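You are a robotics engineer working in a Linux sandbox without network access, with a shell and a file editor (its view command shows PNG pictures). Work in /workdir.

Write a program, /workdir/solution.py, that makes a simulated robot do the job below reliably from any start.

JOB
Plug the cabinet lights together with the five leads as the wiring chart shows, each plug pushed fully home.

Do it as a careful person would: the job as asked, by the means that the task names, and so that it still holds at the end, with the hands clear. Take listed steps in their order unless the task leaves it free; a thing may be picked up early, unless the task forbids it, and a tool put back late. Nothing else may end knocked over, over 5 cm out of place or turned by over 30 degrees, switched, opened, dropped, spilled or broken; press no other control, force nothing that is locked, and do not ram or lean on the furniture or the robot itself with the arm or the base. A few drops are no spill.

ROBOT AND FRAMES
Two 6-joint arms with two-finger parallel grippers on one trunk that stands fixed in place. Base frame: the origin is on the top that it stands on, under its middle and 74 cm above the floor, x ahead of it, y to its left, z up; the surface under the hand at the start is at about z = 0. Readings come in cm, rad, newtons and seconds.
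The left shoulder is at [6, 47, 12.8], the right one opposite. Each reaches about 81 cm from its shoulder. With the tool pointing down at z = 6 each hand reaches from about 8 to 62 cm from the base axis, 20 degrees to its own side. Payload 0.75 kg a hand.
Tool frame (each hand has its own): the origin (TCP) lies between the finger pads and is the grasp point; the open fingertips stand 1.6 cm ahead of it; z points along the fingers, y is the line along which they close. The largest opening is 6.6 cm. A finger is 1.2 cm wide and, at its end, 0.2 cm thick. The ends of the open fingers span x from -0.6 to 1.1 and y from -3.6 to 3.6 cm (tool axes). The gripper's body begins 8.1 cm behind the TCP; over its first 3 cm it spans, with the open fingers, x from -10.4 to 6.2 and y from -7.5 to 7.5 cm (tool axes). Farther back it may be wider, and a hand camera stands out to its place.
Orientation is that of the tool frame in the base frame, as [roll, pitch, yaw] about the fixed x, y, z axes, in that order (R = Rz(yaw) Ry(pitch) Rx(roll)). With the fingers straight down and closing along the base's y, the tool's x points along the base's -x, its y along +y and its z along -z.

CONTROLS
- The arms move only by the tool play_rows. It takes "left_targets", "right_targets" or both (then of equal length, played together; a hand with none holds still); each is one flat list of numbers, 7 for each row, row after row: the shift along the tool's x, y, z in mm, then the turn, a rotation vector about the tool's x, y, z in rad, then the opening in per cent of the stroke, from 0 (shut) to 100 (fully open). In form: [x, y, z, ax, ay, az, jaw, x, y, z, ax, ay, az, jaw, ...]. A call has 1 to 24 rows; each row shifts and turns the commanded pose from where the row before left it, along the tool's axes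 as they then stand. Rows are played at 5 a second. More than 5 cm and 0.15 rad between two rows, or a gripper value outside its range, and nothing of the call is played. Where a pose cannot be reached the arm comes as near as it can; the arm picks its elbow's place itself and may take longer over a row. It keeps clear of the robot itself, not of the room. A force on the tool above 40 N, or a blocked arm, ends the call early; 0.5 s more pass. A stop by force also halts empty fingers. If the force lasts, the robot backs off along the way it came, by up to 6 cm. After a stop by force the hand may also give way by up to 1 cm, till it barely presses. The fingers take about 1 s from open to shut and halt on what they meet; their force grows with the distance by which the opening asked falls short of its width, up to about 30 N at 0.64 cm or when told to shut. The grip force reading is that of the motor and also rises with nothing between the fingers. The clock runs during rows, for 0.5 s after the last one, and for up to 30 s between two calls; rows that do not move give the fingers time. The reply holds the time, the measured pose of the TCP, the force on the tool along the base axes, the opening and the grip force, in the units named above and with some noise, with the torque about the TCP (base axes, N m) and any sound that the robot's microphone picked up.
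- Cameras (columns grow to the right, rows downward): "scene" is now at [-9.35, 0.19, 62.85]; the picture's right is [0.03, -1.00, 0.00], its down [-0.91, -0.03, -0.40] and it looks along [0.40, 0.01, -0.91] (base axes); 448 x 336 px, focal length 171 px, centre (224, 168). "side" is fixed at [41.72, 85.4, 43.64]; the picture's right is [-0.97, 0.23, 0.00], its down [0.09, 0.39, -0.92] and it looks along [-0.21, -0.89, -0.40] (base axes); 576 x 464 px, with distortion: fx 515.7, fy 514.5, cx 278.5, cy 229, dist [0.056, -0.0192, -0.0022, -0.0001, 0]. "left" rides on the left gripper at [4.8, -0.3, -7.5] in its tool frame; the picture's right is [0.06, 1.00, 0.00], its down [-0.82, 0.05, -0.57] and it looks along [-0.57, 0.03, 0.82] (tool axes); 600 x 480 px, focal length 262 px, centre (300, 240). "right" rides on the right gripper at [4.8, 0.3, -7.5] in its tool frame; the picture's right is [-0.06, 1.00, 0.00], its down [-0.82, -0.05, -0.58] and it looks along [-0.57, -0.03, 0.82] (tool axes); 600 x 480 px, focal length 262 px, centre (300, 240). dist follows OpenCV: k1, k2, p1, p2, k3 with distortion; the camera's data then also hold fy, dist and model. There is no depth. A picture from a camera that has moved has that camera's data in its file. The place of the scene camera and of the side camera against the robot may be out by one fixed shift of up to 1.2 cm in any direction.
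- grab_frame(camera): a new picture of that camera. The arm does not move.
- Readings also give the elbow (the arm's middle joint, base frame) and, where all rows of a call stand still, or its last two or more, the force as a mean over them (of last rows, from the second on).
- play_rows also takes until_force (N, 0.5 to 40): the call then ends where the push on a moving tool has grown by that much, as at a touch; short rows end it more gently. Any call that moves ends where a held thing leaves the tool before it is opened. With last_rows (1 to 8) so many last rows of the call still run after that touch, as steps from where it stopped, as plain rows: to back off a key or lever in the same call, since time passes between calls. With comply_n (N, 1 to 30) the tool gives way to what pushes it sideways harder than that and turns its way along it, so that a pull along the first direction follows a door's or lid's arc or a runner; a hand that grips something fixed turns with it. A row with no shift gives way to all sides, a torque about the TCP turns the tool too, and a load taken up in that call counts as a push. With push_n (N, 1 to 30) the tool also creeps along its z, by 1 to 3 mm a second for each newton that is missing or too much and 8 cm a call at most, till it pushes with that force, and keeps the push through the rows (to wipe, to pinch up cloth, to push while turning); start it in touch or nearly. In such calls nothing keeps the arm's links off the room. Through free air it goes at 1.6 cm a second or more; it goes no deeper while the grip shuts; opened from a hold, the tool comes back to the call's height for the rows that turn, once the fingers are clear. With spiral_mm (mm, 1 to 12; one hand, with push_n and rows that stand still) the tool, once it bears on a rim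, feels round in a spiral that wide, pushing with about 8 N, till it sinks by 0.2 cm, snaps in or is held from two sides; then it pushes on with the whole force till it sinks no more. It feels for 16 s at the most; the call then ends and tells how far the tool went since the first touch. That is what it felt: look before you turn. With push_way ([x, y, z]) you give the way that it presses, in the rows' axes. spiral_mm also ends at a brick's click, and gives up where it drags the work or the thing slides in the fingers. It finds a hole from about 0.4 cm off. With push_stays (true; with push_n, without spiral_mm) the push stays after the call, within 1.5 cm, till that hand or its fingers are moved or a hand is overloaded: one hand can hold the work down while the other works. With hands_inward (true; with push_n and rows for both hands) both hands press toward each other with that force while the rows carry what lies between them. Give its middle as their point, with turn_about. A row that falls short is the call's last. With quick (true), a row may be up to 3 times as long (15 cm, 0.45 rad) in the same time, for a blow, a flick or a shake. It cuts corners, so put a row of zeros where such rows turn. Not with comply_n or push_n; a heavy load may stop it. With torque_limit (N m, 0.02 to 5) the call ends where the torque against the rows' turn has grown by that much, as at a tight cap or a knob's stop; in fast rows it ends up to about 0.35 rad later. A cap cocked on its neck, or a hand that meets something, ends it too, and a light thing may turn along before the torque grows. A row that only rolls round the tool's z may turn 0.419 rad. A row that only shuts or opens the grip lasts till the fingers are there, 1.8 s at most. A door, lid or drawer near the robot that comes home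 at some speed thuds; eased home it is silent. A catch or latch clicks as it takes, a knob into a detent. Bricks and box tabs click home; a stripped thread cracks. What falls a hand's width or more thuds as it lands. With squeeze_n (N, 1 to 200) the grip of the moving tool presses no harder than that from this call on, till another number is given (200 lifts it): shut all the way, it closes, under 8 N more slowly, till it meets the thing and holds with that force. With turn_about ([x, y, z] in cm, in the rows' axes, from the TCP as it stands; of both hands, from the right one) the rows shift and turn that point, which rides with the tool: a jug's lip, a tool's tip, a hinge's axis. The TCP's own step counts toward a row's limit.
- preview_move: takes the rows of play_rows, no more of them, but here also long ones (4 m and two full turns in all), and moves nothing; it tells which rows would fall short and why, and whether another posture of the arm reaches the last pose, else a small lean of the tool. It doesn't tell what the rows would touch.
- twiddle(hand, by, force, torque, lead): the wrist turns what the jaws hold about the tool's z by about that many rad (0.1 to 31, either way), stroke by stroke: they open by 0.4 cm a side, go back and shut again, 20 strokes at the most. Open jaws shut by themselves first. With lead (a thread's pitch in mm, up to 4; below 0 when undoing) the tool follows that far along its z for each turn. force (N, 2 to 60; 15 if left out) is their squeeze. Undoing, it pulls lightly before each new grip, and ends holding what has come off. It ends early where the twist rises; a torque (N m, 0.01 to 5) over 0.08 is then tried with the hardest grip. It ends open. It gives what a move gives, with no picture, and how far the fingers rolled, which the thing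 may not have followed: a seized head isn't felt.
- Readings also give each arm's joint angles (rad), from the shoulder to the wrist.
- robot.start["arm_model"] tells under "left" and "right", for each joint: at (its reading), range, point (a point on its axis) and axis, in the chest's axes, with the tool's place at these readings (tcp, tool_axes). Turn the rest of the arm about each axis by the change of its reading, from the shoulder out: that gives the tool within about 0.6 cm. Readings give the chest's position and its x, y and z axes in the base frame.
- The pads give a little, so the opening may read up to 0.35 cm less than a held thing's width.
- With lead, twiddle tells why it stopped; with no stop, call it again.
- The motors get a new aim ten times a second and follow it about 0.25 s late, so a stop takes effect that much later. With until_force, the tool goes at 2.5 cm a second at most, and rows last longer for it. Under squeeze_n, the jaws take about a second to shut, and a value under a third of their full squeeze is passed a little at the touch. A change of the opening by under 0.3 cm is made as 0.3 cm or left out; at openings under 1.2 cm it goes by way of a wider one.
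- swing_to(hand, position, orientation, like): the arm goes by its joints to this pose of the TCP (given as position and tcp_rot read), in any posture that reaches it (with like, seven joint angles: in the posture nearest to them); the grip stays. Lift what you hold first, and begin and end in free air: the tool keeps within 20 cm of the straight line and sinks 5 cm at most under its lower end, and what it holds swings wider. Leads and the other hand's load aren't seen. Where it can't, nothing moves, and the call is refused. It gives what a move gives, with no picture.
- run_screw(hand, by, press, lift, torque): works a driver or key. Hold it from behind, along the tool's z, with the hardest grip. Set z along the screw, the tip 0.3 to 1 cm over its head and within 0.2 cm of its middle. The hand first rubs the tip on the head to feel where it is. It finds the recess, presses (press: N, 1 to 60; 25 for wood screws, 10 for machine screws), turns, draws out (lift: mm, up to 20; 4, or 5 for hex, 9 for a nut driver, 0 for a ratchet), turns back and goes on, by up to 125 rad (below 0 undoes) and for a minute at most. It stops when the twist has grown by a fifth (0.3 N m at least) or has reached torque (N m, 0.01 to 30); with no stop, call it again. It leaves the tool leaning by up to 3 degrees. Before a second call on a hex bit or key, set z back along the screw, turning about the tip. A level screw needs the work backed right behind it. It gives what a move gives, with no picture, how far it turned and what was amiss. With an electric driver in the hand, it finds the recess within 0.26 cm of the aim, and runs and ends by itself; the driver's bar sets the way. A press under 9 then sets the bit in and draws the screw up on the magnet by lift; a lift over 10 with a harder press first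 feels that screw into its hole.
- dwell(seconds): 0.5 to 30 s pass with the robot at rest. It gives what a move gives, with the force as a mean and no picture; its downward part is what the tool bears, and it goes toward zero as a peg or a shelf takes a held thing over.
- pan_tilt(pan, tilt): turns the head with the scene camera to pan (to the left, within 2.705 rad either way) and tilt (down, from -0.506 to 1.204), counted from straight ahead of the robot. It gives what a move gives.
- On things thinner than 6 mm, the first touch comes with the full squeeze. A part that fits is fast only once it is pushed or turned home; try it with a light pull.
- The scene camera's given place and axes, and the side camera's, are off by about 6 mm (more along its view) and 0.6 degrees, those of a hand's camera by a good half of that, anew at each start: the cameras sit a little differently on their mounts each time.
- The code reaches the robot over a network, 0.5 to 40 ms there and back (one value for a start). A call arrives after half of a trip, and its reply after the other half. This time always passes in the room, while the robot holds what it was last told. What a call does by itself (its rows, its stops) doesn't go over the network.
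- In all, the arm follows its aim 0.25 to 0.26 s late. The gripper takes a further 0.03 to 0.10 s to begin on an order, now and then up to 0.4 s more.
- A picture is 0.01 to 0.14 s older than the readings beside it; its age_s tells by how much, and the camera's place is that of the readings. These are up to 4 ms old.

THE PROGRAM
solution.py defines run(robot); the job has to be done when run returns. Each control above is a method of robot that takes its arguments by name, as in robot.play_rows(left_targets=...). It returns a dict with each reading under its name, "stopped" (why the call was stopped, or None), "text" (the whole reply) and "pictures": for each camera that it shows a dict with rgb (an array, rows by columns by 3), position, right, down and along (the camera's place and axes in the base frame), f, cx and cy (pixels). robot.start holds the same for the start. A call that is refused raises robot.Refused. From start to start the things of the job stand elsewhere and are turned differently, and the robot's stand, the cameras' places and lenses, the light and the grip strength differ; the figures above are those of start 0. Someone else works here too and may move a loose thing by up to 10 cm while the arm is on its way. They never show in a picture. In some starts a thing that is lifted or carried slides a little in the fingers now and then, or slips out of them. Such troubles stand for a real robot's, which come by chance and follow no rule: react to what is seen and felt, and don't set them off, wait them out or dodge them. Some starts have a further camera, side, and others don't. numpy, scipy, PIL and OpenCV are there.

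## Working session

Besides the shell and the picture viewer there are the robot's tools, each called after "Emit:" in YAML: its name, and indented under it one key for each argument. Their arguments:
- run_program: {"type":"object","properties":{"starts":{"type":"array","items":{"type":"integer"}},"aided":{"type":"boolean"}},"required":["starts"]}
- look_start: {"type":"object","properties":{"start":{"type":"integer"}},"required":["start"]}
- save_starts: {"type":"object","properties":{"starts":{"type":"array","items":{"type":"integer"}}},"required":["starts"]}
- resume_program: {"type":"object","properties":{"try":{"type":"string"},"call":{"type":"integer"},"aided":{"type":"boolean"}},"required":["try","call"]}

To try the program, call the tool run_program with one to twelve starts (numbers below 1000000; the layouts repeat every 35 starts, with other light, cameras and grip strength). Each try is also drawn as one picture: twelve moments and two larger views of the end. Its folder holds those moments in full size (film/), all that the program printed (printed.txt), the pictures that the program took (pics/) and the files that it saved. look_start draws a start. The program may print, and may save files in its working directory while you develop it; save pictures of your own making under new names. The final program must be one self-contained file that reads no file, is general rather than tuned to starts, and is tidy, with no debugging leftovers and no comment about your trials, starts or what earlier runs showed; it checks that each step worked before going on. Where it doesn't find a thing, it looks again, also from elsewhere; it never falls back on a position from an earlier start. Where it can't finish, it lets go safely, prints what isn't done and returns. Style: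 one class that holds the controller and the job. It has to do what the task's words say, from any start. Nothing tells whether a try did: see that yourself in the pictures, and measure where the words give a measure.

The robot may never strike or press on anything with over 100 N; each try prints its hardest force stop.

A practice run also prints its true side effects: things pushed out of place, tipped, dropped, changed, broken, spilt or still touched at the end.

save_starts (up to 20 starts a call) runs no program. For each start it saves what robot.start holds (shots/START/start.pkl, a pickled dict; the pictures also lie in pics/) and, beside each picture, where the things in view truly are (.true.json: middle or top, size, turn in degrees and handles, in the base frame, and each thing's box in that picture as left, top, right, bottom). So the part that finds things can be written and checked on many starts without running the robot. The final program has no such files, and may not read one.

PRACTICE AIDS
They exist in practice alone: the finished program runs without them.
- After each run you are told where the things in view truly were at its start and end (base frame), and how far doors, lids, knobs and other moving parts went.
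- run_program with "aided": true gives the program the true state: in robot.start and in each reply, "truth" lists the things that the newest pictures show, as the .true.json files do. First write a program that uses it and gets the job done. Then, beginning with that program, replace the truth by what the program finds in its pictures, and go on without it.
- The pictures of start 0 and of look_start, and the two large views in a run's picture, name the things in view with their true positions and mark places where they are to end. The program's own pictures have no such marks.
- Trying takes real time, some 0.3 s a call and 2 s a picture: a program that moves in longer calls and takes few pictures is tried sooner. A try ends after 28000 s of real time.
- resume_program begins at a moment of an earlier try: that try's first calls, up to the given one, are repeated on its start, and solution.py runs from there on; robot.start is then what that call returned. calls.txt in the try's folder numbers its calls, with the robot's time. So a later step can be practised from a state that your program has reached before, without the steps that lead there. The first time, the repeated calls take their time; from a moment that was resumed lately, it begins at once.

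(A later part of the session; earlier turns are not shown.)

```bash
cd /workdir && cat src/30_calib.py src/35_maps.py src/40_rail.py
```

```text
    # ------------------------------------------------------------------ pictures and self-calibration

    def given_pose(self, picture):
        axes = np.array([picture["right"], picture["down"], picture["along"]], float).T
        return self.frame(picture["position"], Rotation.from_matrix(axes).as_matrix())

    def new_view(self, hand, picture):
        read = self.given_pose(picture) @ np.linalg.inv(self.arms[hand].given_mount)
        q = self.solve(hand, read, self.joints(hand), truly=False)
        q = self.joints(hand) if q is None else q
        view = Item(hand=hand, q=q, levers=self.levers(hand, q), rgb=np.asarray(picture["rgb"], np.uint8),
                    f=picture["f"], centre=np.array([picture["cx"], picture["cy"]]) - 0.5,
                    width=self.state[hand + "_width"])
        self.place(view)
        return view

    def place(self, view):
        view.tool = self.true_pose(view.hand, view.q, view.levers)
        view.camera = view.tool @ self.arms[view.hand].mount

    def look(self, hand):
        return self.new_view(hand, self.robot.grab_frame(camera=hand)["pictures"][hand])

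    @staticmethod
    def project(view, points):
        local = (np.asarray(points, float) - view.camera[:3, 3]) @ view.camera[:3, :3]
        return view.centre + view.f * local[..., :2] / np.maximum(local[..., 2:], 0.1)

    @staticmethod
    def sight(view, pixels):
        """The lines of sight through pixels, in the camera's axes."""
        flat = (np.asarray(pixels, float) - view.centre) / view.f
        return np.concatenate([flat, np.ones(flat.shape[:-1] + (1,))], -1)

    def on_level(self, view, pixels, height):
        rays = self.sight(view, pixels) @ view.camera[:3, :3].T
        return view.camera[:3, 3] + rays * (height - view.camera[2, 3]) / np.minimum(rays[..., 2:], -1e-3)

    def find_fingers(self, hand, views):
        """Finds what the open fingers hide, and from their tips how the camera sits on the hand."""
        arm, view = self.arms[hand], views[0]
        steady = np.percentile([v.rgb.mean(2) for v in views], 75, axis=0).astype(np.float32)
        on_tool = Item(camera=arm.given_mount, f=view.f, centre=view.centre)
        matrix, sums, levels = np.zeros((3, 3)), np.zeros(3), []
        for side in (-1, 1):
            corners = np.array([[x, side * view.width / 2, FINGERTIP] for x in (0.74, -0.26)])
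            u, v = self.project(on_tool, corners).mean(0).astype(int) - 45
            patch = cv2.resize(steady[v:v + 90, u:u + 90], None, fx=4, fy=4)
            levels.append(cv2.threshold(patch.astype(np.uint8), 0, 255, cv2.THRESH_OTSU)[0])
            outlines = cv2.findContours(np.uint8(patch < levels[-1]), cv2.RETR_EXTERNAL, cv2.CHAIN_APPROX_NONE)[0]
            outline = (max(outlines, key=cv2.contourArea)[:, 0] + 0.5) / 4 - 0.5 + [u, v]
            for corner, way in zip(corners, ([-0.5 * side, -1], [-side, 0.1])):
                ray = arm.given_mount[:3, :3] @ self.sight(view, outline[np.argmax(outline @ way)])
                across = np.eye(3) - np.outer(ray, ray) / (ray @ ray)
                matrix += across
                sums += across @ corner
        place = np.linalg.solve(matrix, sums)
        if np.linalg.norm(place - arm.given_mount[:3, 3]) < 1.2:
            arm.mount[:3, 3] = place
        dark = np.uint8(steady < np.mean(levels))
        labels = cv2.connectedComponents(cv2.morphologyEx(dark, cv2.MORPH_OPEN, np.ones((5, 5))))[1]
        hidden = np.zeros_like(dark)
        for half in np.array_split(np.arange(dark.shape[1]), 2):
            rows, columns = np.nonzero((labels[:, half] > 0) & (np.arange(len(dark)) > 160)[:, None])
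            finger = labels[rows, half[columns]]
            mine = finger == np.bincount(finger).argmax()
            cv2.fillConvexPoly(hidden, cv2.convexHull(np.c_[half[columns[mine]], rows[mine]].astype(np.int32)), 1)
        arm.free = cv2.dilate(hidden, np.ones((7, 7))) == 0

    def shared_marks(self, views):
        """Marks that two views share: the views' numbers and the two lines of sight to each."""
        sift, matcher, marks = cv2.SIFT_create(contrastThreshold=0.02), cv2.BFMatcher(), []
        for view in views:
            grey = cv2.GaussianBlur(np.log(view.rgb.mean(2) + 15), (0, 0), 0.6)
            detail = grey - cv2.GaussianBlur(grey, (0, 0), 12)
            stretched = np.uint8(128 + 120 * np.tanh(detail / 0.3))
            points, looks = sift.detectAndCompute(stretched, np.uint8(ndimage.minimum_filter(self.arms[view.hand].free, 9)))
            marks.append((np.array([p.pt for p in points]).reshape(-1, 2) - 0.25, looks))
        pairs, sights = [], []
        for i, j in combinations(range(len(views)), 2):
            gap = np.linalg.norm(views[i].camera[:3, 3] - views[j].camera[:3, 3])
            if not 3 < gap < 28 or min(len(marks[i][0]), len(marks[j][0])) < 10:
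                continue
            found = [(a.queryIdx, a.trainIdx) for a, b in matcher.knnMatch(marks[i][1], marks[j][1], k=2)
                     if a.distance < 0.75 * b.distance]
            found = np.array(found, int).reshape(-1, 2)
            both = np.stack([self.sight(views[k], marks[k][0][f]) for k, f in zip((i, j), found.T)], 1)
            points, miss, _ = self.meet(np.array([[views[i].camera, views[j].camera]]), both)
            both = both[(np.abs(miss) < 0.15) & (points[:, 2] > -8)]
            if len(both) < 10:
                continue
            agree = cv2.findEssentialMat(both[:, 0, :2], both[:, 1, :2], np.eye(3), cv2.RANSAC, 0.999, 0.004)[1]
            if agree is not None and agree.sum() >= 10:
                sights.append(both[agree.ravel() > 0])
                pairs += [(i, j)] * len(sights[-1])
        return np.array(pairs), np.concatenate(sights)

    @staticmethod
    def meet(cameras, sights):
        """Where pairs of sight lines meet, the angle by which they miss, and the height that a radian makes."""
        rays = (cameras[..., :3, :3] @ sights[..., None])[..., 0]
        rays /= np.linalg.norm(rays, axis=2, keepdims=True)
        base, normal = cameras[:, 1, :3, 3] - cameras[:, 0, :3, 3], np.cross(rays[:, 0], rays[:, 1])
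        spread = np.maximum(np.linalg.norm(normal, axis=1), 1e-4)
        depths = np.sum(np.cross(base[:, None], rays[:, ::-1]) * normal[:, None], axis=2) / spread[:, None] ** 2
        points = np.mean(cameras[..., :3, 3] + rays * depths[..., None], axis=1)
        leverage = np.linalg.norm(np.cross(base[:, None], rays), axis=(1, 2))
        miss = np.sum(base * normal, axis=1) / leverage
        return points, miss, np.linalg.norm(depths * rays[:, ::-1, 2], axis=1) / spread

    def shared_grain(self, views):
        """Like shared_marks, for spots of the bare table, followed between the views as seen from above."""
        flats = []
        for view in views:
            grey = self.flatten(view, np.log(view.rgb.mean(2, dtype=np.float32) + 15), 0)
            detail = cv2.GaussianBlur(grey, (0, 0), 1) - cv2.GaussianBlur(grey, (0, 0), 6)
            bare = (self.tints(view).max(2) < 0.45) & self.arms[view.hand].free & (view.rgb.max(2) > 50)
            bare = (self.flatten(view, np.float32(bare), 0) > 0.99) & (self.coarseness(view) < 0.16)
            flats.append((np.uint8(np.clip(128 + 900 * detail, 0, 255)), ndimage.minimum_filter(bare & (GRID[..., 0] < 28), 25)))
        pairs, sights = [], []
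        for i, j in combinations(range(len(views)), 2):
            common = flats[i][1] & flats[j][1]
            if common.sum() < 1000 or np.linalg.norm(views[i].camera[:3, 3] - views[j].camera[:3, 3]) < 4:
                continue
            spots = cv2.goodFeaturesToTrack(flats[i][0], 40, 0.05, 12, mask=np.uint8(common), blockSize=9)
            if spots is None:
                continue
            moved = cv2.calcOpticalFlowPyrLK(flats[i][0], flats[j][0], spots, None, winSize=(19, 19), maxLevel=1)[0]
            for a, b in zip(spots[:, 0], moved[:, 0]):
                if np.linalg.norm(a - b) > 10:
                    continue
                patches = [cv2.getRectSubPix(flats[k][0], (19, 19), tuple(map(float, at))) for k, at in ((i, a), (j, b))]
                if cv2.matchTemplate(*patches, cv2.TM_CCOEFF_NORMED)[0, 0] > 0.8:
                    pairs.append((i, j))
                    sights.append([self.sight(views[k], self.project(views[k], [*self.from_cells(at), 0]))
                                   for k, at in ((i, a), (j, b))])
        return np.array(pairs, int).reshape(-1, 2), np.array(sights).reshape(-1, 2, 3)

    def fit_errors(self, views, pairs, sights, level, tolerances):
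        """Fits the arms' errors so that sight lines meet, those marked as level on the table."""
        def misfits(scaled):
            for arm, errors in zip(self.arms.values(), scaled.reshape(2, -1)):
                arm.errors = errors * ERROR_SIZES
            for view in views:
                self.place(view)
            points, miss, per_radian = self.meet(np.array([view.camera for view in views])[pairs], sights)
            return views[0].f * np.c_[miss, points[:, 2] / per_radian], points

        scaled = np.concatenate([arm.errors / ERROR_SIZES for arm in self.arms.values()])
        for tolerance in tolerances:
            misfit, points = misfits(scaled)
            weights = tolerance / (tolerance ** 2 + misfit ** 2)
            weights[:, 1] *= level & (points[:, 0] < 30) & (np.abs(points[:, 2]) < 3)
            slopes = np.array([((misfits(scaled + step)[0] - misfit) * weights).ravel() / 1e-4
                               for step in 1e-4 * np.eye(len(scaled))])
            scaled -= np.linalg.solve(slopes @ slopes.T + 4 * np.eye(len(scaled)),
                                      slopes @ (misfit * weights).ravel() + 4 * scaled)
        return np.median(np.abs(misfits(scaled)[0][:, 0]))

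    def calibrate(self, views):
        """Learns from the views how the arms differ from their readings. Gives the misfit in pixels."""
        for hand in HANDS:
            own = [view for view in views if view.hand == hand]
            self.find_fingers(hand, own)
            self.find_wood(hand, own)
        pairs, sights = self.shared_marks(views)
        self.fit_errors(views, pairs, sights, np.ones(len(pairs), bool), (20, 10, 5, 3, 2, 1.5, 1, 0.7))
        more_pairs, more_sights = self.shared_grain(views)
        level = np.arange(len(pairs) + len(more_pairs)) >= (len(pairs) if len(more_pairs) > 50 else 0)
        return self.fit_errors(views, np.r_[pairs, more_pairs], np.r_[sights, more_sights], level, (2, 1, 0.7, 0.5, 0.5))
    # ------------------------------------------------------------------ colours and the view from above

    @staticmethod
    def hues(rgb):
        """Green and blue against red, which shadows leave nearly unchanged."""
        logs = np.log(cv2.GaussianBlur(rgb.astype(np.float32), (0, 0), 0.6) + 4)
        return logs[..., 1:] - logs[..., :1]

    def find_wood(self, hand, views):
        samples = []
        for view in views:
            ground = self.on_level(view, np.indices(view.rgb.shape[1::-1]).T, 0)
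            table = (np.abs(ground[..., 0] - 17) < 11) & (np.abs(ground[..., 1]) < 35) & self.arms[hand].free
            samples.append(np.c_[self.hues(view.rgb)[table], view.rgb.max(2)[table]][::20])
        self.arms[hand].wood = np.median(np.concatenate(samples), axis=0)

    def tints(self, view):
        """How far each pixel has each lead's colour rather than the table's, from 0 to 1."""
        wood = np.float32(self.arms[view.hand].wood)
        green, blue = np.moveaxis(self.hues(view.rgb) - wood[:2], -1, 0)
        lit = np.clip((view.rgb.max(2) / wood[2] - 0.3) / 0.12, 0, 1)
        red = np.clip((-green - 0.1) / 0.5, 0, 1)
        yellow = np.clip((green - blue - 0.15) / 0.6, 0, 1) * (1 - red)
        white = np.clip((blue - 0.05) / 0.26, 0, 1)
        return np.stack([white * lit, yellow, red], -1)

    @staticmethod
    def from_cells(cells):
        """The places of cells that are given as (column, row)."""
        return GRID[0, 0] + CELL * np.asarray(cells)[..., ::-1]

    @staticmethod
    def sample(chart, places):
        """The values of a chart of the table at places (x, y)."""
        cells = (np.asarray(places)[..., :2] - GRID[0, 0]) / CELL
        return ndimage.map_coordinates(chart, cells.reshape(-1, 2).T, order=1).reshape(cells.shape[:-1])

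    def flatten(self, view, image, height):
        """An image that goes with the view, as seen from above if all of it lay at that height."""
        cells = np.array([[0, CELL, GRID[0, 0, 0]], [CELL, 0, GRID[0, 0, 1]], [0, 0, height]])
        cells[:, 2] -= view.camera[:3, 3]
        lens = np.array([[view.f, 0, view.centre[0]], [0, view.f, view.centre[1]], [0, 0, 1]])
        return cv2.warpPerspective(image, lens @ view.camera[:3, :3].T @ cells, GRID.shape[1::-1],
                                   flags=cv2.INTER_LINEAR | cv2.WARP_INVERSE_MAP)

    @staticmethod
    def coarseness(view):
        """About how much of the table a pixel covers at each cell; large behind the camera."""
        place, along = view.camera[:3, 3].astype(np.float32), view.camera[:3, 2].astype(np.float32)
        x, y = np.float32(GRID[:, :1, 0]) - place[0], np.float32(GRID[:1, :, 1]) - place[1]
        depth = x * along[0] + y * along[1] - place[2] * along[2]
        return np.where(depth > 1, (x * x + y * y + place[2] ** 2) / place[2] / view.f, np.float32(9))

    def on_rail(self, view):
        """The pixels of a view that the rail and the plugs in it take up."""
        blocks = [((-0.35, 7), (y, y + 8), (-3.5, 1.9)) for y in range(-32, 32, 8)]
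        blocks += [((BOOT - BODY, 0), (SOCKETS[name] - 0.7, SOCKETS[name] + 0.7), (-0.7, 0.7)) for name in self.plugged]
        hidden = np.zeros(view.rgb.shape[:2], np.uint8)
        for block in blocks:
            corners = self.apply(self.rail, list(product(*block)))
            if np.min((corners - view.camera[:3, 3]) @ view.camera[:3, 2]) > 1:
                cv2.fillConvexPoly(hidden, cv2.convexHull(np.int32(np.rint(self.project(view, corners)))), 1)
        return hidden > 0

    def chart(self, views):
        """The leads' colours seen from above, each cell by the views that show it best, and how well it is seen."""
        tints, total = np.zeros(GRID.shape[:2] + (3,), np.float32), np.full(GRID.shape[:2], 1e-9, np.float32)
        for view in views:
            shown = np.pad(self.arms[view.hand].free & ~self.on_rail(view), 1)
            inside = np.minimum(cv2.distanceTransform(np.uint8(shown), cv2.DIST_L2, 3)[1:-1, 1:-1] / 12, 1)
            steep = view.camera[2, 3] / view.f / self.coarseness(view)
            weight = self.flatten(view, inside, 0.35) ** 2 * steep ** 8 * (steep > 0.3)
            tints += self.flatten(view, self.tints(view), 0.35) * weight[..., None]
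            total += weight
        seen = (total > 1e-5) & (GRID[..., 0] < 43) & (np.abs(GRID[..., 1]) < 54.5)
        for centre, radius, _ in POSTS[:3]:
            seen &= np.linalg.norm(GRID - centre, axis=2) > radius
        return tints / total[..., None] * seen[..., None], seen
    # ------------------------------------------------------------------ the rail and its sockets

    def patch(self, view, image, origin, across, down, half, step):
        """The image on a square piece of a plane, and the coordinates of its pixels in that plane."""
        flat = np.stack(np.meshgrid(*[np.arange(-half, half + step / 2, step)] * 2), -1)
        pixels = np.float32(self.project(view, origin + flat[..., :1] * across + flat[..., 1:] * down))
        return cv2.remap(image, pixels, None, cv2.INTER_LINEAR), flat

    def socket(self, name):
        """A socket's mouth; its x axis points into the hole."""
        return self.rail @ self.frame([0, SOCKETS[name], 0])

    def see_hole(self, view, mouth, reach=0.6, free=None):
        """The middle of the dark hole near a socket's mouth as this view shows it, or None."""
        step, axes = 0.04, (mouth[:3, 3], mouth[:3, 1], mouth[:3, 2], reach + 0.6)
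        grey, flat = self.patch(view, view.rgb.mean(2, dtype=np.float32) + 5, *axes, step)
        shown = self.patch(view, np.float32(self.arms[view.hand].free if free is None else free), *axes, step)[0] > 0.99
        radius = np.linalg.norm(np.indices((29, 29)) - 14, axis=0) * step
        disc, ring = np.float32(radius < 0.27), np.float32((radius > 0.42) & (radius < 0.57))
        logs = np.log(np.maximum(grey, 5))
        contrast = cv2.filter2D(logs, -1, ring / ring.sum() - disc / disc.sum())
        contrast[(np.abs(flat).max(2) > reach) | (cv2.filter2D(np.float32(~shown), -1, disc + ring) > 0.5)] = 0
        best = np.unravel_index(contrast.argmax(), contrast.shape)
        if contrast[best] < 0.3:
            return None
        distance = np.linalg.norm(flat - flat[best], axis=2)
        around = np.median(grey[(distance > 0.42) & (distance < 0.57)])
        dark = np.clip((0.85 * around - grey) / (0.3 * around), 0, 1) * (distance < 0.55)
        if not 0.2 < dark.sum() * step ** 2 < 0.65:
            return None
        return self.apply(mouth, [0, *np.tensordot(dark, flat) / dark.sum()])

    def find_rail(self, views):
        """Finds the row of ten holes: first by a vote of all views, then by a fit to each hole seen."""
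        votes, counts = np.zeros(GRID.shape[:2], np.float32), np.full(GRID.shape[:2], 0.5, np.float32)
        for view in views:
            grey = self.flatten(view, view.rgb.mean(2, dtype=np.float32) + 5, SOCKET_HEIGHT)
            dark = 1 - (grey + 1) / (cv2.morphologyEx(grey, cv2.MORPH_CLOSE, np.ones((1, 11))) + 1)
            shown = self.flatten(view, np.float32(self.arms[view.hand].free), SOCKET_HEIGHT) > 0.99
            shown &= GRID[..., 0] - view.camera[0, 3] > 0.3 * view.camera[2, 3]
            shown = ndimage.minimum_filter(shown & (self.coarseness(view) < 0.2), (1, 11))
            votes += np.minimum(dark, 0.5) * shown
            counts += shown
        votes = cv2.GaussianBlur(votes / counts, (0, 0), 1.5)
        along, best = np.array(list(SOCKETS.values())), 0
        for yaw in np.arange(-0.25, 0.25, 0.008):
            total = sum(np.roll(votes, np.rint([y * np.sin(yaw) / CELL, -y * np.cos(yaw) / CELL]).astype(int), (0, 1))
                        for y in along) * (GRID[..., 0] > 24)
            if total.max() > best:
                best, place = total.max(), np.r_[GRID.reshape(-1, 2)[total.argmax()], SOCKET_HEIGHT, yaw]
        for _ in range(2):
            self.rail = self.frame(place[:3], [0, 0, place[3]])
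            seen = []
            for view in views:
                for name in SOCKETS:
                    ray = np.linalg.inv(self.socket(name))[:3] @ view.camera[:, 3]
                    if np.linalg.norm(ray) < min(28, -ray[0] / 0.35):
                        hole = self.see_hole(view, self.socket(name))
                        if hole is not None:
                            seen.append((view, name, self.project(view, hole)))
            if len({name for _, name, _ in seen}) < 8:
                return False

            def misfits(place):
                self.rail = self.frame(place[:3], [0, 0, place[3]])
                return np.concatenate([self.project(view, self.socket(name)[:3, 3]) - pixel for view, name, pixel in seen])

            place = least_squares(misfits, place, loss="soft_l1").x
        self.seen = seen
        return np.median(np.abs(misfits(place))) < 1.5
```

```bash
cd /workdir && cat src/50_leads.py src/55_plug.py
```

```text
    # ------------------------------------------------------------------ finding the leads

    def plug_stencils(self):
        """For each direction of the pin, weights that add up to 1 on a lone plug seen from above."""
        cells = (np.moveaxis(np.indices((73, 73)), 0, -1) - 36) * CELL
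        stencils = []
        for yaw in np.arange(72) * np.pi / 36:
            x, y = cells @ self.way(yaw), np.abs(cells @ self.way(yaw + np.pi / 2))
            parts = [(-1.1, 1.1, 0, 0.3, 0.2), (-1.1, 1.1, 0.3, 0.55, 0.5), (-2.3, -1.4, 0, 0.3, 0.2), (-3.2, -2.4, 0, 0.15, 0.1),
                     (-1.1, 1.1, 0.8, 1.15, -0.35), (-2.8, -1.7, 0.5, 0.9, -0.15), (1.6, 2.6, 0.3, 0.7, -0.3), (2.5, 3.3, 0, 0.4, -0.2)]
            masks = [(x >= x0) & (x <= x1) & (y >= y0) & (y <= y1) for x0, x1, y0, y1, _ in parts]
            stencils.append((yaw, np.float32(sum(mask * part[4] / mask.sum() for mask, part in zip(masks, parts)))))
        return stencils

    def same_plug(self, a, b):
        apart = np.linalg.norm(a.at - b.at)
        return apart < 1.1 or apart < 2.2 and abs((a.at - b.at) @ self.way(b.yaw + np.pi / 2)) < 0.7

    def plug_candidates(self, tints, colour):
        """What looks like a plug of this colour on the chart; a doubtful one comes both ways round."""
        own = tints[..., COLOURS.index(colour)]
        others = np.minimum(tints[..., 1:].sum(2), 1) - (own if colour != "white" else 0)
        filled = np.pad(np.clip(own + 0.6 * others, 0, 1), 50)
        blur = cv2.GaussianBlur(own, (0, 0), 3.5)
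        found = []
        for row, column in np.argwhere((blur > 0.55) & (blur == ndimage.maximum_filter(blur, 11))):
            piece = filled[row + 4:row + 97, column + 4:column + 97]
            scores = np.array([cv2.matchTemplate(piece, stencil, cv2.TM_CCORR) for _, stencil in self.stencils])
            first = np.unravel_index(scores.argmax(), scores.shape)[0]
            for turn in (0, 36):
                turns = (first + turn + np.arange(-3, 4)) % 72
                k, i, j = np.unravel_index(scores[turns].argmax(), scores[turns].shape)
                found.append(Item(colour=colour, at=self.from_cells([column + j - 10, row + i - 10]),
                                  yaw=self.wrap(self.stencils[turns[k]][0]), score=scores[turns[k], i, j], socket=None))
        plugs = []
        for plug in sorted(found, key=lambda plug: -plug.score):
            near = [other for other in plugs if self.same_plug(plug, other)]
            if plug.score > 0.45 and all(np.cos(plug.yaw - other.yaw) < 0 and plug.score > other.score - 0.2 for other in near):
                plugs.append(plug)
        return plugs[:14]

    def trace(self, gaps, start, ends):
        """Follows a cord from a plug. For each end, and for none, gives the cost and the course of the best way."""
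        step, length = 0.4, CORDS[start.colour]
        bends = np.array([-0.4, -0.22, -0.09, 0, 0.09, 0.22, 0.4])
        aside = np.arange(-1.2, 1.3, 0.2) if start.socket else np.arange(-0.2, 0.3, 0.1)
        places = start.at + BOOT * self.way(start.yaw) + aside[:, None] * self.way(start.yaw + np.pi / 2)
        yaws, costs = np.full(len(places), start.yaw + np.pi), np.abs(aside)
        history, best = [(places, None)], {}
        for count in range(1, int((length + 3) / step)):
            parents = np.repeat(np.arange(len(places)), len(bends))
            bend = np.tile(bends, len(places))
            yaws = yaws[parents] + bend
            places = places[parents] + step * self.way(yaws)
            costs = costs[parents] + step * self.sample(gaps, places) + 2.0 * bend ** 2
            order = np.argsort(costs)
            cells = np.rint(np.c_[places[order] / 0.2, self.wrap(yaws[order]) / 0.17]) @ [1e6, 1e2, 1]
            keep = order[np.sort(np.unique(cells, return_index=True)[1])[:500]]
            places, yaws, costs = places[keep], yaws[keep], costs[keep]
            history.append((places, parents[keep]))
            short = length - count * step
            totals = {None: costs} if 0 <= short - 1 < step else {}
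            for k, end in enumerate(ends if short < 6 else []):
                slack = 3.0 if start.socket or end.socket else 1.0
                off = np.linalg.norm(places - end.at - BOOT * self.way(end.yaw), axis=1) / (1.2 if end.socket else 0.4)
                totals[k] = costs + off ** 2 + 3 * (1 - np.cos(yaws - end.yaw)) + (short / slack) ** 2 + 0.15 * short
            for key, total in totals.items():
                if total.min() < best.get(key, [np.inf])[0]:
                    best[key] = (total.min(), count, total.argmin())
        courses = {}
        for key, (cost, count, index) in best.items():
            course = []
            for places, parents in history[count:0:-1]:
                course.append(places[index])
                index = parents[index]
            courses[key] = (cost, np.array(course[::-1]))
        return courses

    def seated(self, name):
        """The pose of a plug that is home in this socket."""
        return self.socket(name) @ self.frame([-BODY, 0, 0])

    def is_empty(self, views, name, colour):
        """Whether the views show that no plug of this colour stands in the socket."""
        top = self.apply(self.seated(name), list(product(np.linspace(-1, 1, 6), (-0.3, 0, 0.3), (HALF,))))
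        shares = []
        for view in views:
            pixels = self.project(view, top).T[::-1]
            if np.linalg.norm(view.camera[:3, 3] - top[0]) < 38 and ndimage.map_coordinates(self.arms[view.hand].free, pixels, order=0).all():
                shares.append(ndimage.map_coordinates(self.tints(view)[..., COLOURS.index(colour)], pixels, order=1).mean())
        return len(shares) > 1 and np.percentile(shares, 75) < 0.62

    def find_leads(self, tints, seen):
        """The unfinished leads, each with the two ends that the cord joins best and the cord's course."""
        leads = []
        for colour in COLOURS:
            jobs = [set(names) for shade, *names in CHART if shade == colour and not self.plugged >= set(names)]
            if not jobs:
                continue
            ends = [Item(colour=colour, at=self.seated(name)[:2, 3], yaw=self.heading(self.rail), score=1, socket=name)
                    for names in jobs for name in names & self.plugged]
            fixed = len(ends)
            ends += self.plug_candidates(tints, colour)
            own = tints[..., COLOURS.index(colour)]
            gaps = np.clip(1 - own - 0.75 * (tints[..., 1:].sum(2) - own * (colour != "white")) - 0.55 * ~seen, 0, 1)
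            traces = [self.trace(gaps, end, ends) for end in ends]
            choices = []
            for i, (end, trace) in enumerate(zip(ends, traces)):
                choices.append((trace[None][0] + 22 + 30 * max(0.8 - end.score, 0), [i], trace[None][1]))
                for j in range(max(i + 1, fixed), len(ends)):
                    cost, course = min(trace[j], (traces[j][i][0], traces[j][i][1][::-1]), key=lambda way: way[0])
                    cost += 15 * (max(0.8 - end.score, 0) + max(0.8 - ends[j].score, 0))
                    cost -= 3 * any(all(any(np.linalg.norm(new.at - old.at) < 1 for old in lead.ends) for new in (end, ends[j]))
                                    for lead in self.leads)
                    choices.append((cost, [i, j], course))
            choices = sorted(choices, key=lambda choice: choice[0] - 1000 * (len(choice[1]) == 1 and choice[1][0] < fixed))[:22]
            best = (np.inf, [])
            for count in range(len(jobs) + 1):
                for chosen in combinations(choices, count):
                    used = [i for choice in chosen for i in choice[1]]
                    cost = sum(choice[0] for choice in chosen) + 40 * (len(jobs) - count)
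                    if cost < best[0] and set(used) >= set(range(fixed)) and not any(
                            self.same_plug(ends[i], ends[j]) for i, j in combinations(used, 2)):
                        best = (cost, chosen)
            for cost, used, course in best[1]:
                step = course[-1] - course[-4]
                hidden = Item(colour=colour, at=course[-1], yaw=np.arctan2(step[1], step[0]), score=0, socket=None)
                leads.append(Item(colour=colour, ends=[*(ends[i] for i in used), hidden][:2], course=course, doubt=cost))
        return leads
    # ------------------------------------------------------------------ a plug's exact pose

    def plug_parts(self):
        """The corners of a plug's body, boot, pin and the start of its cord."""
        ring = self.way(np.arange(12) * np.pi / 6)
        square = np.array([(y * a, z * b) for a, b in ((HALF, 0.5), (0.5, HALF)) for y in (-1, 1) for z in (-1, 1)])
        sections = [((-BODY, square), (BODY, square)), ((-BODY, 0.42 * ring), (BOOT, 0.28 * ring)),
                    ((BODY, 0.33 * ring), (PIN, 0.33 * ring)), ((BOOT + 0.1, 0.3 * ring), (BOOT - 1, 0.4 * ring))]
        return [np.array([(x, *point) for x, section in part for point in section]) for part in sections]

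    def outline(self, view, pose, colour):
        """Points on the outline of a plug's body and boot, and the outward normals there.

        A white plug's sides take on the table's hue, so only its top counts."""
        parts = [self.parts[0][self.parts[0][:, 2] > (0 if colour == "white" else -1)], *self.parts[1:]]
        flats = [np.float32(self.project(view, self.apply(pose, part))) for part in parts]
        hulls = [cv2.convexHull(flat, returnPoints=False).ravel() for flat in flats]
        points, normals = [], []
        for k in (0, 1):
            for a, b in zip(hulls[k], np.roll(hulls[k], -1)):
                edge = flats[k][b] - flats[k][a]
                count = int(np.linalg.norm(edge) / np.linalg.norm(np.ptp(flats[0], axis=0)) * 18)
                for share in (np.arange(count) + 0.5) / max(count, 1):
                    pixel = tuple(map(float, flats[k][a] + share * edge))
                    if all(cv2.pointPolygonTest(flats[n][hulls[n]], pixel, True) < -1 for n in range(4) if n != k):
                        points.append(parts[k][a] + share * (parts[k][b] - parts[k][a]))
                        normals.append([edge[1], -edge[0]] / np.linalg.norm(edge))
        return np.array(points).reshape(-1, 3), np.array(normals).reshape(-1, 2)

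    def fit_plug(self, views, colour, stance, spreads):
        """Fits the plug's outline to its colour in the views. Gives its stance and the share of the outline seen."""
        images = [self.tints(view)[..., COLOURS.index(colour)] for view in views]
        first = stance = np.array(stance, float)
        for reach in (0.5, 0.4, 0.3, 0.2, 0.15, 0.15):
            marks, count = [], 0
            for view, image in zip(views, images):
                points, normals = self.outline(view, self.posed(stance), colour)
                pixels = self.project(view, self.apply(self.posed(stance), points))
                steps = np.arange(-20, 21) * 0.5
                lines = np.moveaxis((pixels[:, None] + normals[:, None] * steps[:, None])[..., ::-1], -1, 0)
                values = ndimage.map_coordinates(image, lines, order=1)
                shown = ndimage.map_coordinates(self.arms[view.hand].free, lines, order=0)[:, 16:25].all(1)
                falls = np.maximum(values[:, :-4] - values[:, 4:], 0)
                window = reach * view.f / np.linalg.norm(stance[:3] - view.camera[:3, 3])
                best = np.argmax(falls * np.exp(-0.5 * (steps[2:-2] / window) ** 2), axis=1)
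                near = falls ** 2 * (np.abs(np.arange(falls.shape[1]) - best[:, None]) <= 3) + 1e-9
                good = shown & (falls[np.arange(len(best)), best] > 0.2)
                edges = np.sum(pixels * normals, axis=1) + near @ steps[2:-2] / near.sum(1)
                marks.append((view, points[good], normals[good], edges[good]))
                count += shown.sum()

            def misfits(values):
                pose = self.posed(values)
                return np.concatenate([np.sum(self.project(view, self.apply(pose, points)) * normals, axis=1) - edges - values[6]
                                       for view, points, normals, edges in marks])

            def costs(values):
                misfit = misfits(values)
                return np.r_[np.sign(misfit) * np.sqrt(np.log1p((misfit / (5 * reach)) ** 2)) * 5 * reach,
                             (values[:6] - first) / spreads, values[6] / 0.5]

            values = least_squares(costs, np.r_[stance, 0], method="lm").x
            stance = values[:6]
        return stance, np.sum(np.abs(misfits(values)) < 1.2) / max(count, 1)

    def inspect(self, views, plug):
        """The stance of a plug that was seen from afar, by close views; None if it isn't there."""
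        near = [other for other in self.plug_candidates(self.chart(views[-1:])[0], plug.colour)
                if np.linalg.norm(other.at - plug.at) < 2 and np.cos(other.yaw - plug.yaw) > 0.8]
        seen = min(near, key=lambda other: np.linalg.norm(other.at - plug.at), default=plug)
        pixel, fits = self.project(views[-1], [*seen.at, 0.35]), []
        for height in (0.6, 1.0, 1.4, 1.8):
            middle = self.on_level(views[-1], pixel, height + 0.3 * (plug.colour == "white"))
            fits.append(self.fit_plug(views, plug.colour, [*middle[:2], height, 0, 0, seen.yaw], [1, 1, 0.3, 0.1, 0.15, 0.3]))
            if fits[-1][1] > 0.8:
                break
        stance, share = max(fits, key=lambda fit: fit[1])
        if share < 0.45 or np.linalg.norm(stance[:2] - plug.at) > 2.5:
            return None
        if stance[2] < HALF + 0.2 and abs(stance[4]) < 0.1:
            stance[2], stance[4] = HALF + 0.3 * (stance[2] - HALF), 0
        return stance
```

```bash
cd /workdir && cat src/60_hands.py
```

```text
    # ------------------------------------------------------------------ where a hand can go

    def room(self, pose, width):
        """The least gap between the hand and the rail, the plugs in it or the robot's own parts."""
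        points = [(x, side * (width / 2 + 0.2 + 0.4 * rise), FINGERTIP - rise) for rise in range(9)
                  for x in (-0.26 - 0.15 * rise, 0.74 + 0.3 * rise) for side in (-1, 0, 1)]
        points += [*product((-10.4, -5, 0), (-3.5, 3.5), (-8.1,)), *product((0, 6.2), (-7.5, 0, 7.5), (-8.1,))]
        points = self.apply(pose, points)
        x, y, z = self.apply(np.linalg.inv(self.rail), points).T
        gaps = [np.max([-x, np.abs(y) - 32, z - 1.85], axis=0), np.max([-x - 0.35, np.abs(y) - 32, z + 1.6], axis=0)]
        gaps += [np.max([BOOT - BODY - 1 - x, np.abs(y - SOCKETS[name]) - HALF, z - HALF], axis=0) for name in self.plugged]
        gaps += [np.maximum(np.linalg.norm(points[:, :2] - centre, axis=1) - radius, points[:, 2] - height)
                 for centre, radius, height in POSTS]
        return np.min(gaps)

    def raised(self, pose, height):
        return self.frame([0, 0, height - pose[2, 3]]) @ pose

    def effort(self, hand, pose):
        """What it costs to bring the hand down to this pose; infinite if it can't be done."""
        if self.room(pose, OPENING) < 0.2 or self.room(self.raised(pose, CARRY_HEIGHT), STROKE) < 0.2:
            return np.inf
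        low, high = self.posture(hand, pose), self.posture(hand, self.raised(pose, CARRY_HEIGHT))
        if low is None or high is None:
            return np.inf
        return 4 * max(0.85 - high[2], 0) + 30 * max(low[2] - 2.52, 0) + 8 * max(abs(high[5]) - 2.8, 0)

    def grip_pose(self, stance, lean=(0, 0, 0), lowest=0.17):
        """The tool's pose round a plug's body, the fingertips no lower than that."""
        pose = self.posed([*stance[:3], 0, *stance[4:]]) @ self.posed([0, 0, 0, *lean]) @ DOWN @ self.frame([-0.09, 0, -1.17])
        tips = self.apply(pose, list(product((-0.26, 0.74), (-OPENING / 2 - 0.2, OPENING / 2 + 0.2), (FINGERTIP,))))
        return self.frame([0, 0, max(lowest - 0.07 - tips[:, 2].min(), 0)]) @ pose

    def usual_hold(self, pitch=0.0):
        """A plug's pose in the tool's frame, if it is gripped just as meant."""
        return np.linalg.inv(self.grip_pose([0, 0, 9, 0, 0, 0], (0, pitch, 0))) @ self.frame([0, 0, 9])

    def at_socket(self, mouth, held, roll, depth):
        """The tool's pose that has the held plug's pin that deep in the socket."""
        return mouth @ self.frame([depth - PIN, 0, 0], [roll, 0, 0]) @ np.linalg.inv(held)

    # ------------------------------------------------------------------ taking and putting down

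    def rise(self, hand, height):
        pose = self.tool(hand)
        return pose[2, 3] > height - 0.5 or self.glide(hand, self.raised(pose, height), step=1.5)

    def travel(self, hand, goal, **pace):
        """Goes to a pose in free air, round the camera's post."""
        start, stops = self.tool(hand), []
        for pose in (start, goal):
            if pose[0, 3] < 15 and np.linalg.norm(goal[:3, 3] - start[:3, 3]) > 10:
                stops.append(self.frame([17 - pose[0, 3], 0, 0]) @ pose)
        return self.glide(hand, *[stop for stop in stops if self.posture(hand, stop) is not None], goal, **pace)

    def park(self, hand):
        goal = self.tool_pose(26, 40 * HANDS[hand], 26)
        if np.linalg.norm(self.tool(hand)[:3, 3] - goal[:3, 3]) > 3:
            self.rise(hand, 12)
            self.arms[hand].jaw = STROKE
            self.travel(hand, goal, step=4.0)

    def close_views(self, hand, grip, sides):
        """Views of the place of a grip: from that many sides, and last from above."""
        self.park("left" if hand == "right" else "right")
        above, poses, views = self.raised(grip, CARRY_HEIGHT), [], []
        for side in (-1, 1):
            choices = [self.frame([0, 0, rise]) @ above @ self.frame([-2, side * out, 0]) for out, rise in ((6, -1), (6, 1), (4, 1))]
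            poses += [pose for pose in choices if self.room(pose, STROKE) > 0.8 and self.posture(hand, pose) is not None][:1]
        self.arms[hand].jaw = STROKE
        if not self.travel(hand, self.frame([0, 0, 1]) @ above):
            return []
        for pose in [*poses[:sides], above]:
            if not self.glide(hand, pose):
                return []
            views.append(self.look(hand))
        return views

    def clasp(self, hand, grip, widths):
        """Goes down to the grip and shuts the fingers. Lets go again unless they hold something of such a width."""
        self.arms[hand].jaw = OPENING
        if self.glide(hand, self.frame([0, 0, 2.8]) @ grip, step=1.2):
            for height in (1.8, 1.0, 0.4, 0, 0, 0):
                free = self.edge_on(hand, self.frame([0, 0, height]) @ grip)
                off = np.abs(self.apply(np.linalg.inv(grip) @ self.tool(hand), [0, 0, 1]) - [0, 0, 1])
                if not free or not height and off.max() < 0.12:
                    break
            if free and off.max() < 0.5 and widths[0] < self.set_jaw(hand, 0) < widths[1]:
                return True
        self.let_go(hand)
        return False

    def let_go(self, hand):
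        """Opens the fingers and draws them straight up."""
        self.set_jaw(hand, OPENING)
        pose = self.tool(hand)
        self.glide(hand, pose @ self.frame([0, 0, -2.5]), step=0.8)
        self.rise(hand, CARRY_HEIGHT + 1)

    def take_plug(self, hand, plug, lean, lowest):
        """Grips a loose plug. Gives its pose in the tool's frame, or None."""
        views = self.close_views(hand, self.grip_pose([*plug.at, HALF, 0, 0, plug.yaw], lean), 2)
        stance = self.inspect(views, plug) if views else None
        if stance is None:
            return None
        grip = self.grip_pose(stance, lean, lowest)
        if self.room(grip, OPENING) < 0.05 or self.posture(hand, grip) is None or not self.clasp(hand, grip, (0.9, 1.75)):
            return None
        stance[2] += HALF * (np.cos(lean[0]) + abs(np.sin(lean[0])) - 1)
        held = self.stance(DOWN @ np.linalg.inv(self.tool(hand)) @ self.posed(stance))
        return DOWN @ self.posed([held[0], 0, held[2], 0, held[4], np.pi * (np.cos(lean[2]) < 0)])

    def take_cord(self, hand, hold, colour):
        views = self.close_views(hand, self.tool_pose(*hold.at, FINGERTIP, 0, 0, hold.yaw + hold.turn), 0)
        if not views:
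            return False
        own = self.chart(views)[0][..., COLOURS.index(colour)]
        offsets = np.arange(-0.8, 0.81, 0.1)
        places = hold.at + offsets[:, None] * self.way(hold.yaw + np.pi / 2)
        strength = np.mean([self.sample(own, places + step * self.way(hold.yaw)) for step in (-0.4, 0, 0.4)], axis=0)
        if strength.max() < 0.5:
            return False
        place = places[np.argmax(ndimage.uniform_filter1d(strength, 3) - 0.3 * np.abs(offsets))]
        return self.clasp(hand, self.tool_pose(*place, FINGERTIP - 0.03, 0, 0, hold.yaw + hold.turn), (0.15, 0.6))

    def carry(self, hand, goal, towards):
        """Lifts what is held, giving its cord slack, and brings it over the goal. Puts it back if the cord is caught."""
        start, width = self.tool(hand), self.state[hand + "_width"]
        back = np.r_[towards - start[:2, 3], 0]
        lifted = self.raised(self.frame(back * 3 / max(np.linalg.norm(back), 3)) @ start, CARRY_HEIGHT)
        if self.posture(hand, lifted) is None or self.room(lifted, width) < 0.2:
            lifted = self.raised(start, CARRY_HEIGHT)
        if (self.glide(hand, self.frame([0, 0, 2.5]) @ start, lifted, step=1.0, rows=3)
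                and self.travel(hand, self.raised(goal, CARRY_HEIGHT), step=1.5, rows=2)
                and self.state[hand + "_width"] > 0.6 * width):
            return True
        if self.state[hand + "_width"] > 0.12:
            self.travel(hand, self.raised(start, self.tool(hand)[2, 3]), step=1.5)
            self.glide(hand, self.frame([0, 0, 0.4]) @ start, step=1.0)
        self.let_go(hand)
        return False

    def lay_down(self, hand, goal):
        """Carries what is held to a place on the table, and lets go of it. Tells whether it got there."""
        if not self.carry(hand, goal, goal[:2, 3]):
            return False
        self.glide(hand, goal, step=1.0)
        self.let_go(hand)
        return True

    # ------------------------------------------------------------------ plugging in

    def pin(self, hand, mouth, held):
        """Where the held pin's tip is, seen from a socket's mouth."""
        return self.apply(np.linalg.inv(mouth) @ self.tool(hand) @ held, [PIN, 0, 0])

    def press(self, hand, mouth, held, roll):
        """Steers the pin up to the socket and pushes for as long as it gives way. Tells whether it snapped home."""
        snaps, depths = self.snaps, []
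        for depth, gain in RUN_UP:
            aside = (1 - gain) * self.pin(hand, mouth, held) * [0, 1, 1]
            self.edge_on(hand, self.at_socket(mouth @ self.frame(aside), held, roll, depth))
        for force in np.arange(0, FULL_PUSH - 1, PUSH_STEP):
            x, y, z = self.pin(hand, mouth, held)
            depths.append(x)
            self.robot.note("press", force=force, depth=x, off=np.array([y, z]))
            if self.snaps > snaps or force >= 10 and x < 0.5 and x - depths[-4] < 0.05:
                break
            # A shoulder that trails by much soon counts as blocked, so the rest of the push then comes at once.
            strained = abs(self.arms[hand].command[0] - self.joints(hand)[0]) > 0.112
            goal = self.frame(mouth[:3, :3] @ [0.05, -0.3 * y, -0.3 * z]) @ self.tool(hand)
            if not self.edge_on(hand, goal, (FULL_PUSH - force if strained else PUSH_STEP) * mouth[:3, 0]) or strained:
                break
        self.relax(hand)
        return self.snaps > snaps

    def wiggle(self, hand, mouth, held, roll):
        """Shoves a plug that sticks in its socket, turned a little this way and that. Tells whether it snapped home."""
        snaps = self.snaps
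        for turn in WIGGLES:
            turned = mouth @ self.frame(turn=[0, *turn])
            self.edge_on(hand, self.at_socket(turned, held, roll, self.pin(hand, mouth, held)[0]), FULL_PUSH * mouth[:3, 0])
            self.relax(hand)
            if self.snaps > snaps:
                return True
        return False

    def push_home(self, hand, name, roll):
        """Takes a fresh grip on a plug that stands in its socket, and shoves it. Tells whether it is still there."""
        mouth, held = self.socket(name), self.usual_hold()
        for _ in range(3):
            if not self.clasp(hand, self.at_socket(mouth, held, roll, 0.65), (0.9, 1.75)):
                return False
            snapped = self.wiggle(hand, mouth, held, roll)
            self.let_go(hand)
            if snapped:
                self.unsure.discard(name)
                return True
        self.unsure.add(name)
        return True

    def plug_in(self, hand, name, held, roll):
        """Brings the held plug home in the socket and lets go of it, trying round about where it misses."""
        mouth = self.socket(name)
        for attempt in range(3):
            aim = mouth @ self.frame([0, *RETRIES[self.misses[name] % len(RETRIES)]]) if attempt else mouth
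            self.misses[name] += attempt > 0
            if not self.glide(hand, *[self.at_socket(aim, held, roll, depth) for depth in (-2.6, -1.5)], step=0.8):
                return False
            view = self.look(hand)
            hole = self.see_hole(view, mouth, 0.4, np.ones(view.rgb.shape[:2]))
            self.robot.note("aim", hole=None if hole is None else self.apply(np.linalg.inv(mouth), hole), held=held, mouth=mouth)
            if hole is not None:
                aim = self.frame(0.6 * (hole - mouth[:3, 3])) @ aim
            home = self.press(hand, aim, held, roll)
            self.look(hand)  # dev
            if not home:
                depth = self.pin(hand, aim, held)[0]
                self.glide(hand, self.frame(-1.2 * mouth[:3, 0]) @ self.tool(hand), step=0.5)
                if self.pin(hand, aim, held)[0] < depth - 0.55:
                    continue
                self.relax(hand)
                home = self.wiggle(hand, aim, held, roll)
            self.let_go(hand)
            return home or self.push_home(hand, name, roll)
        return False
```

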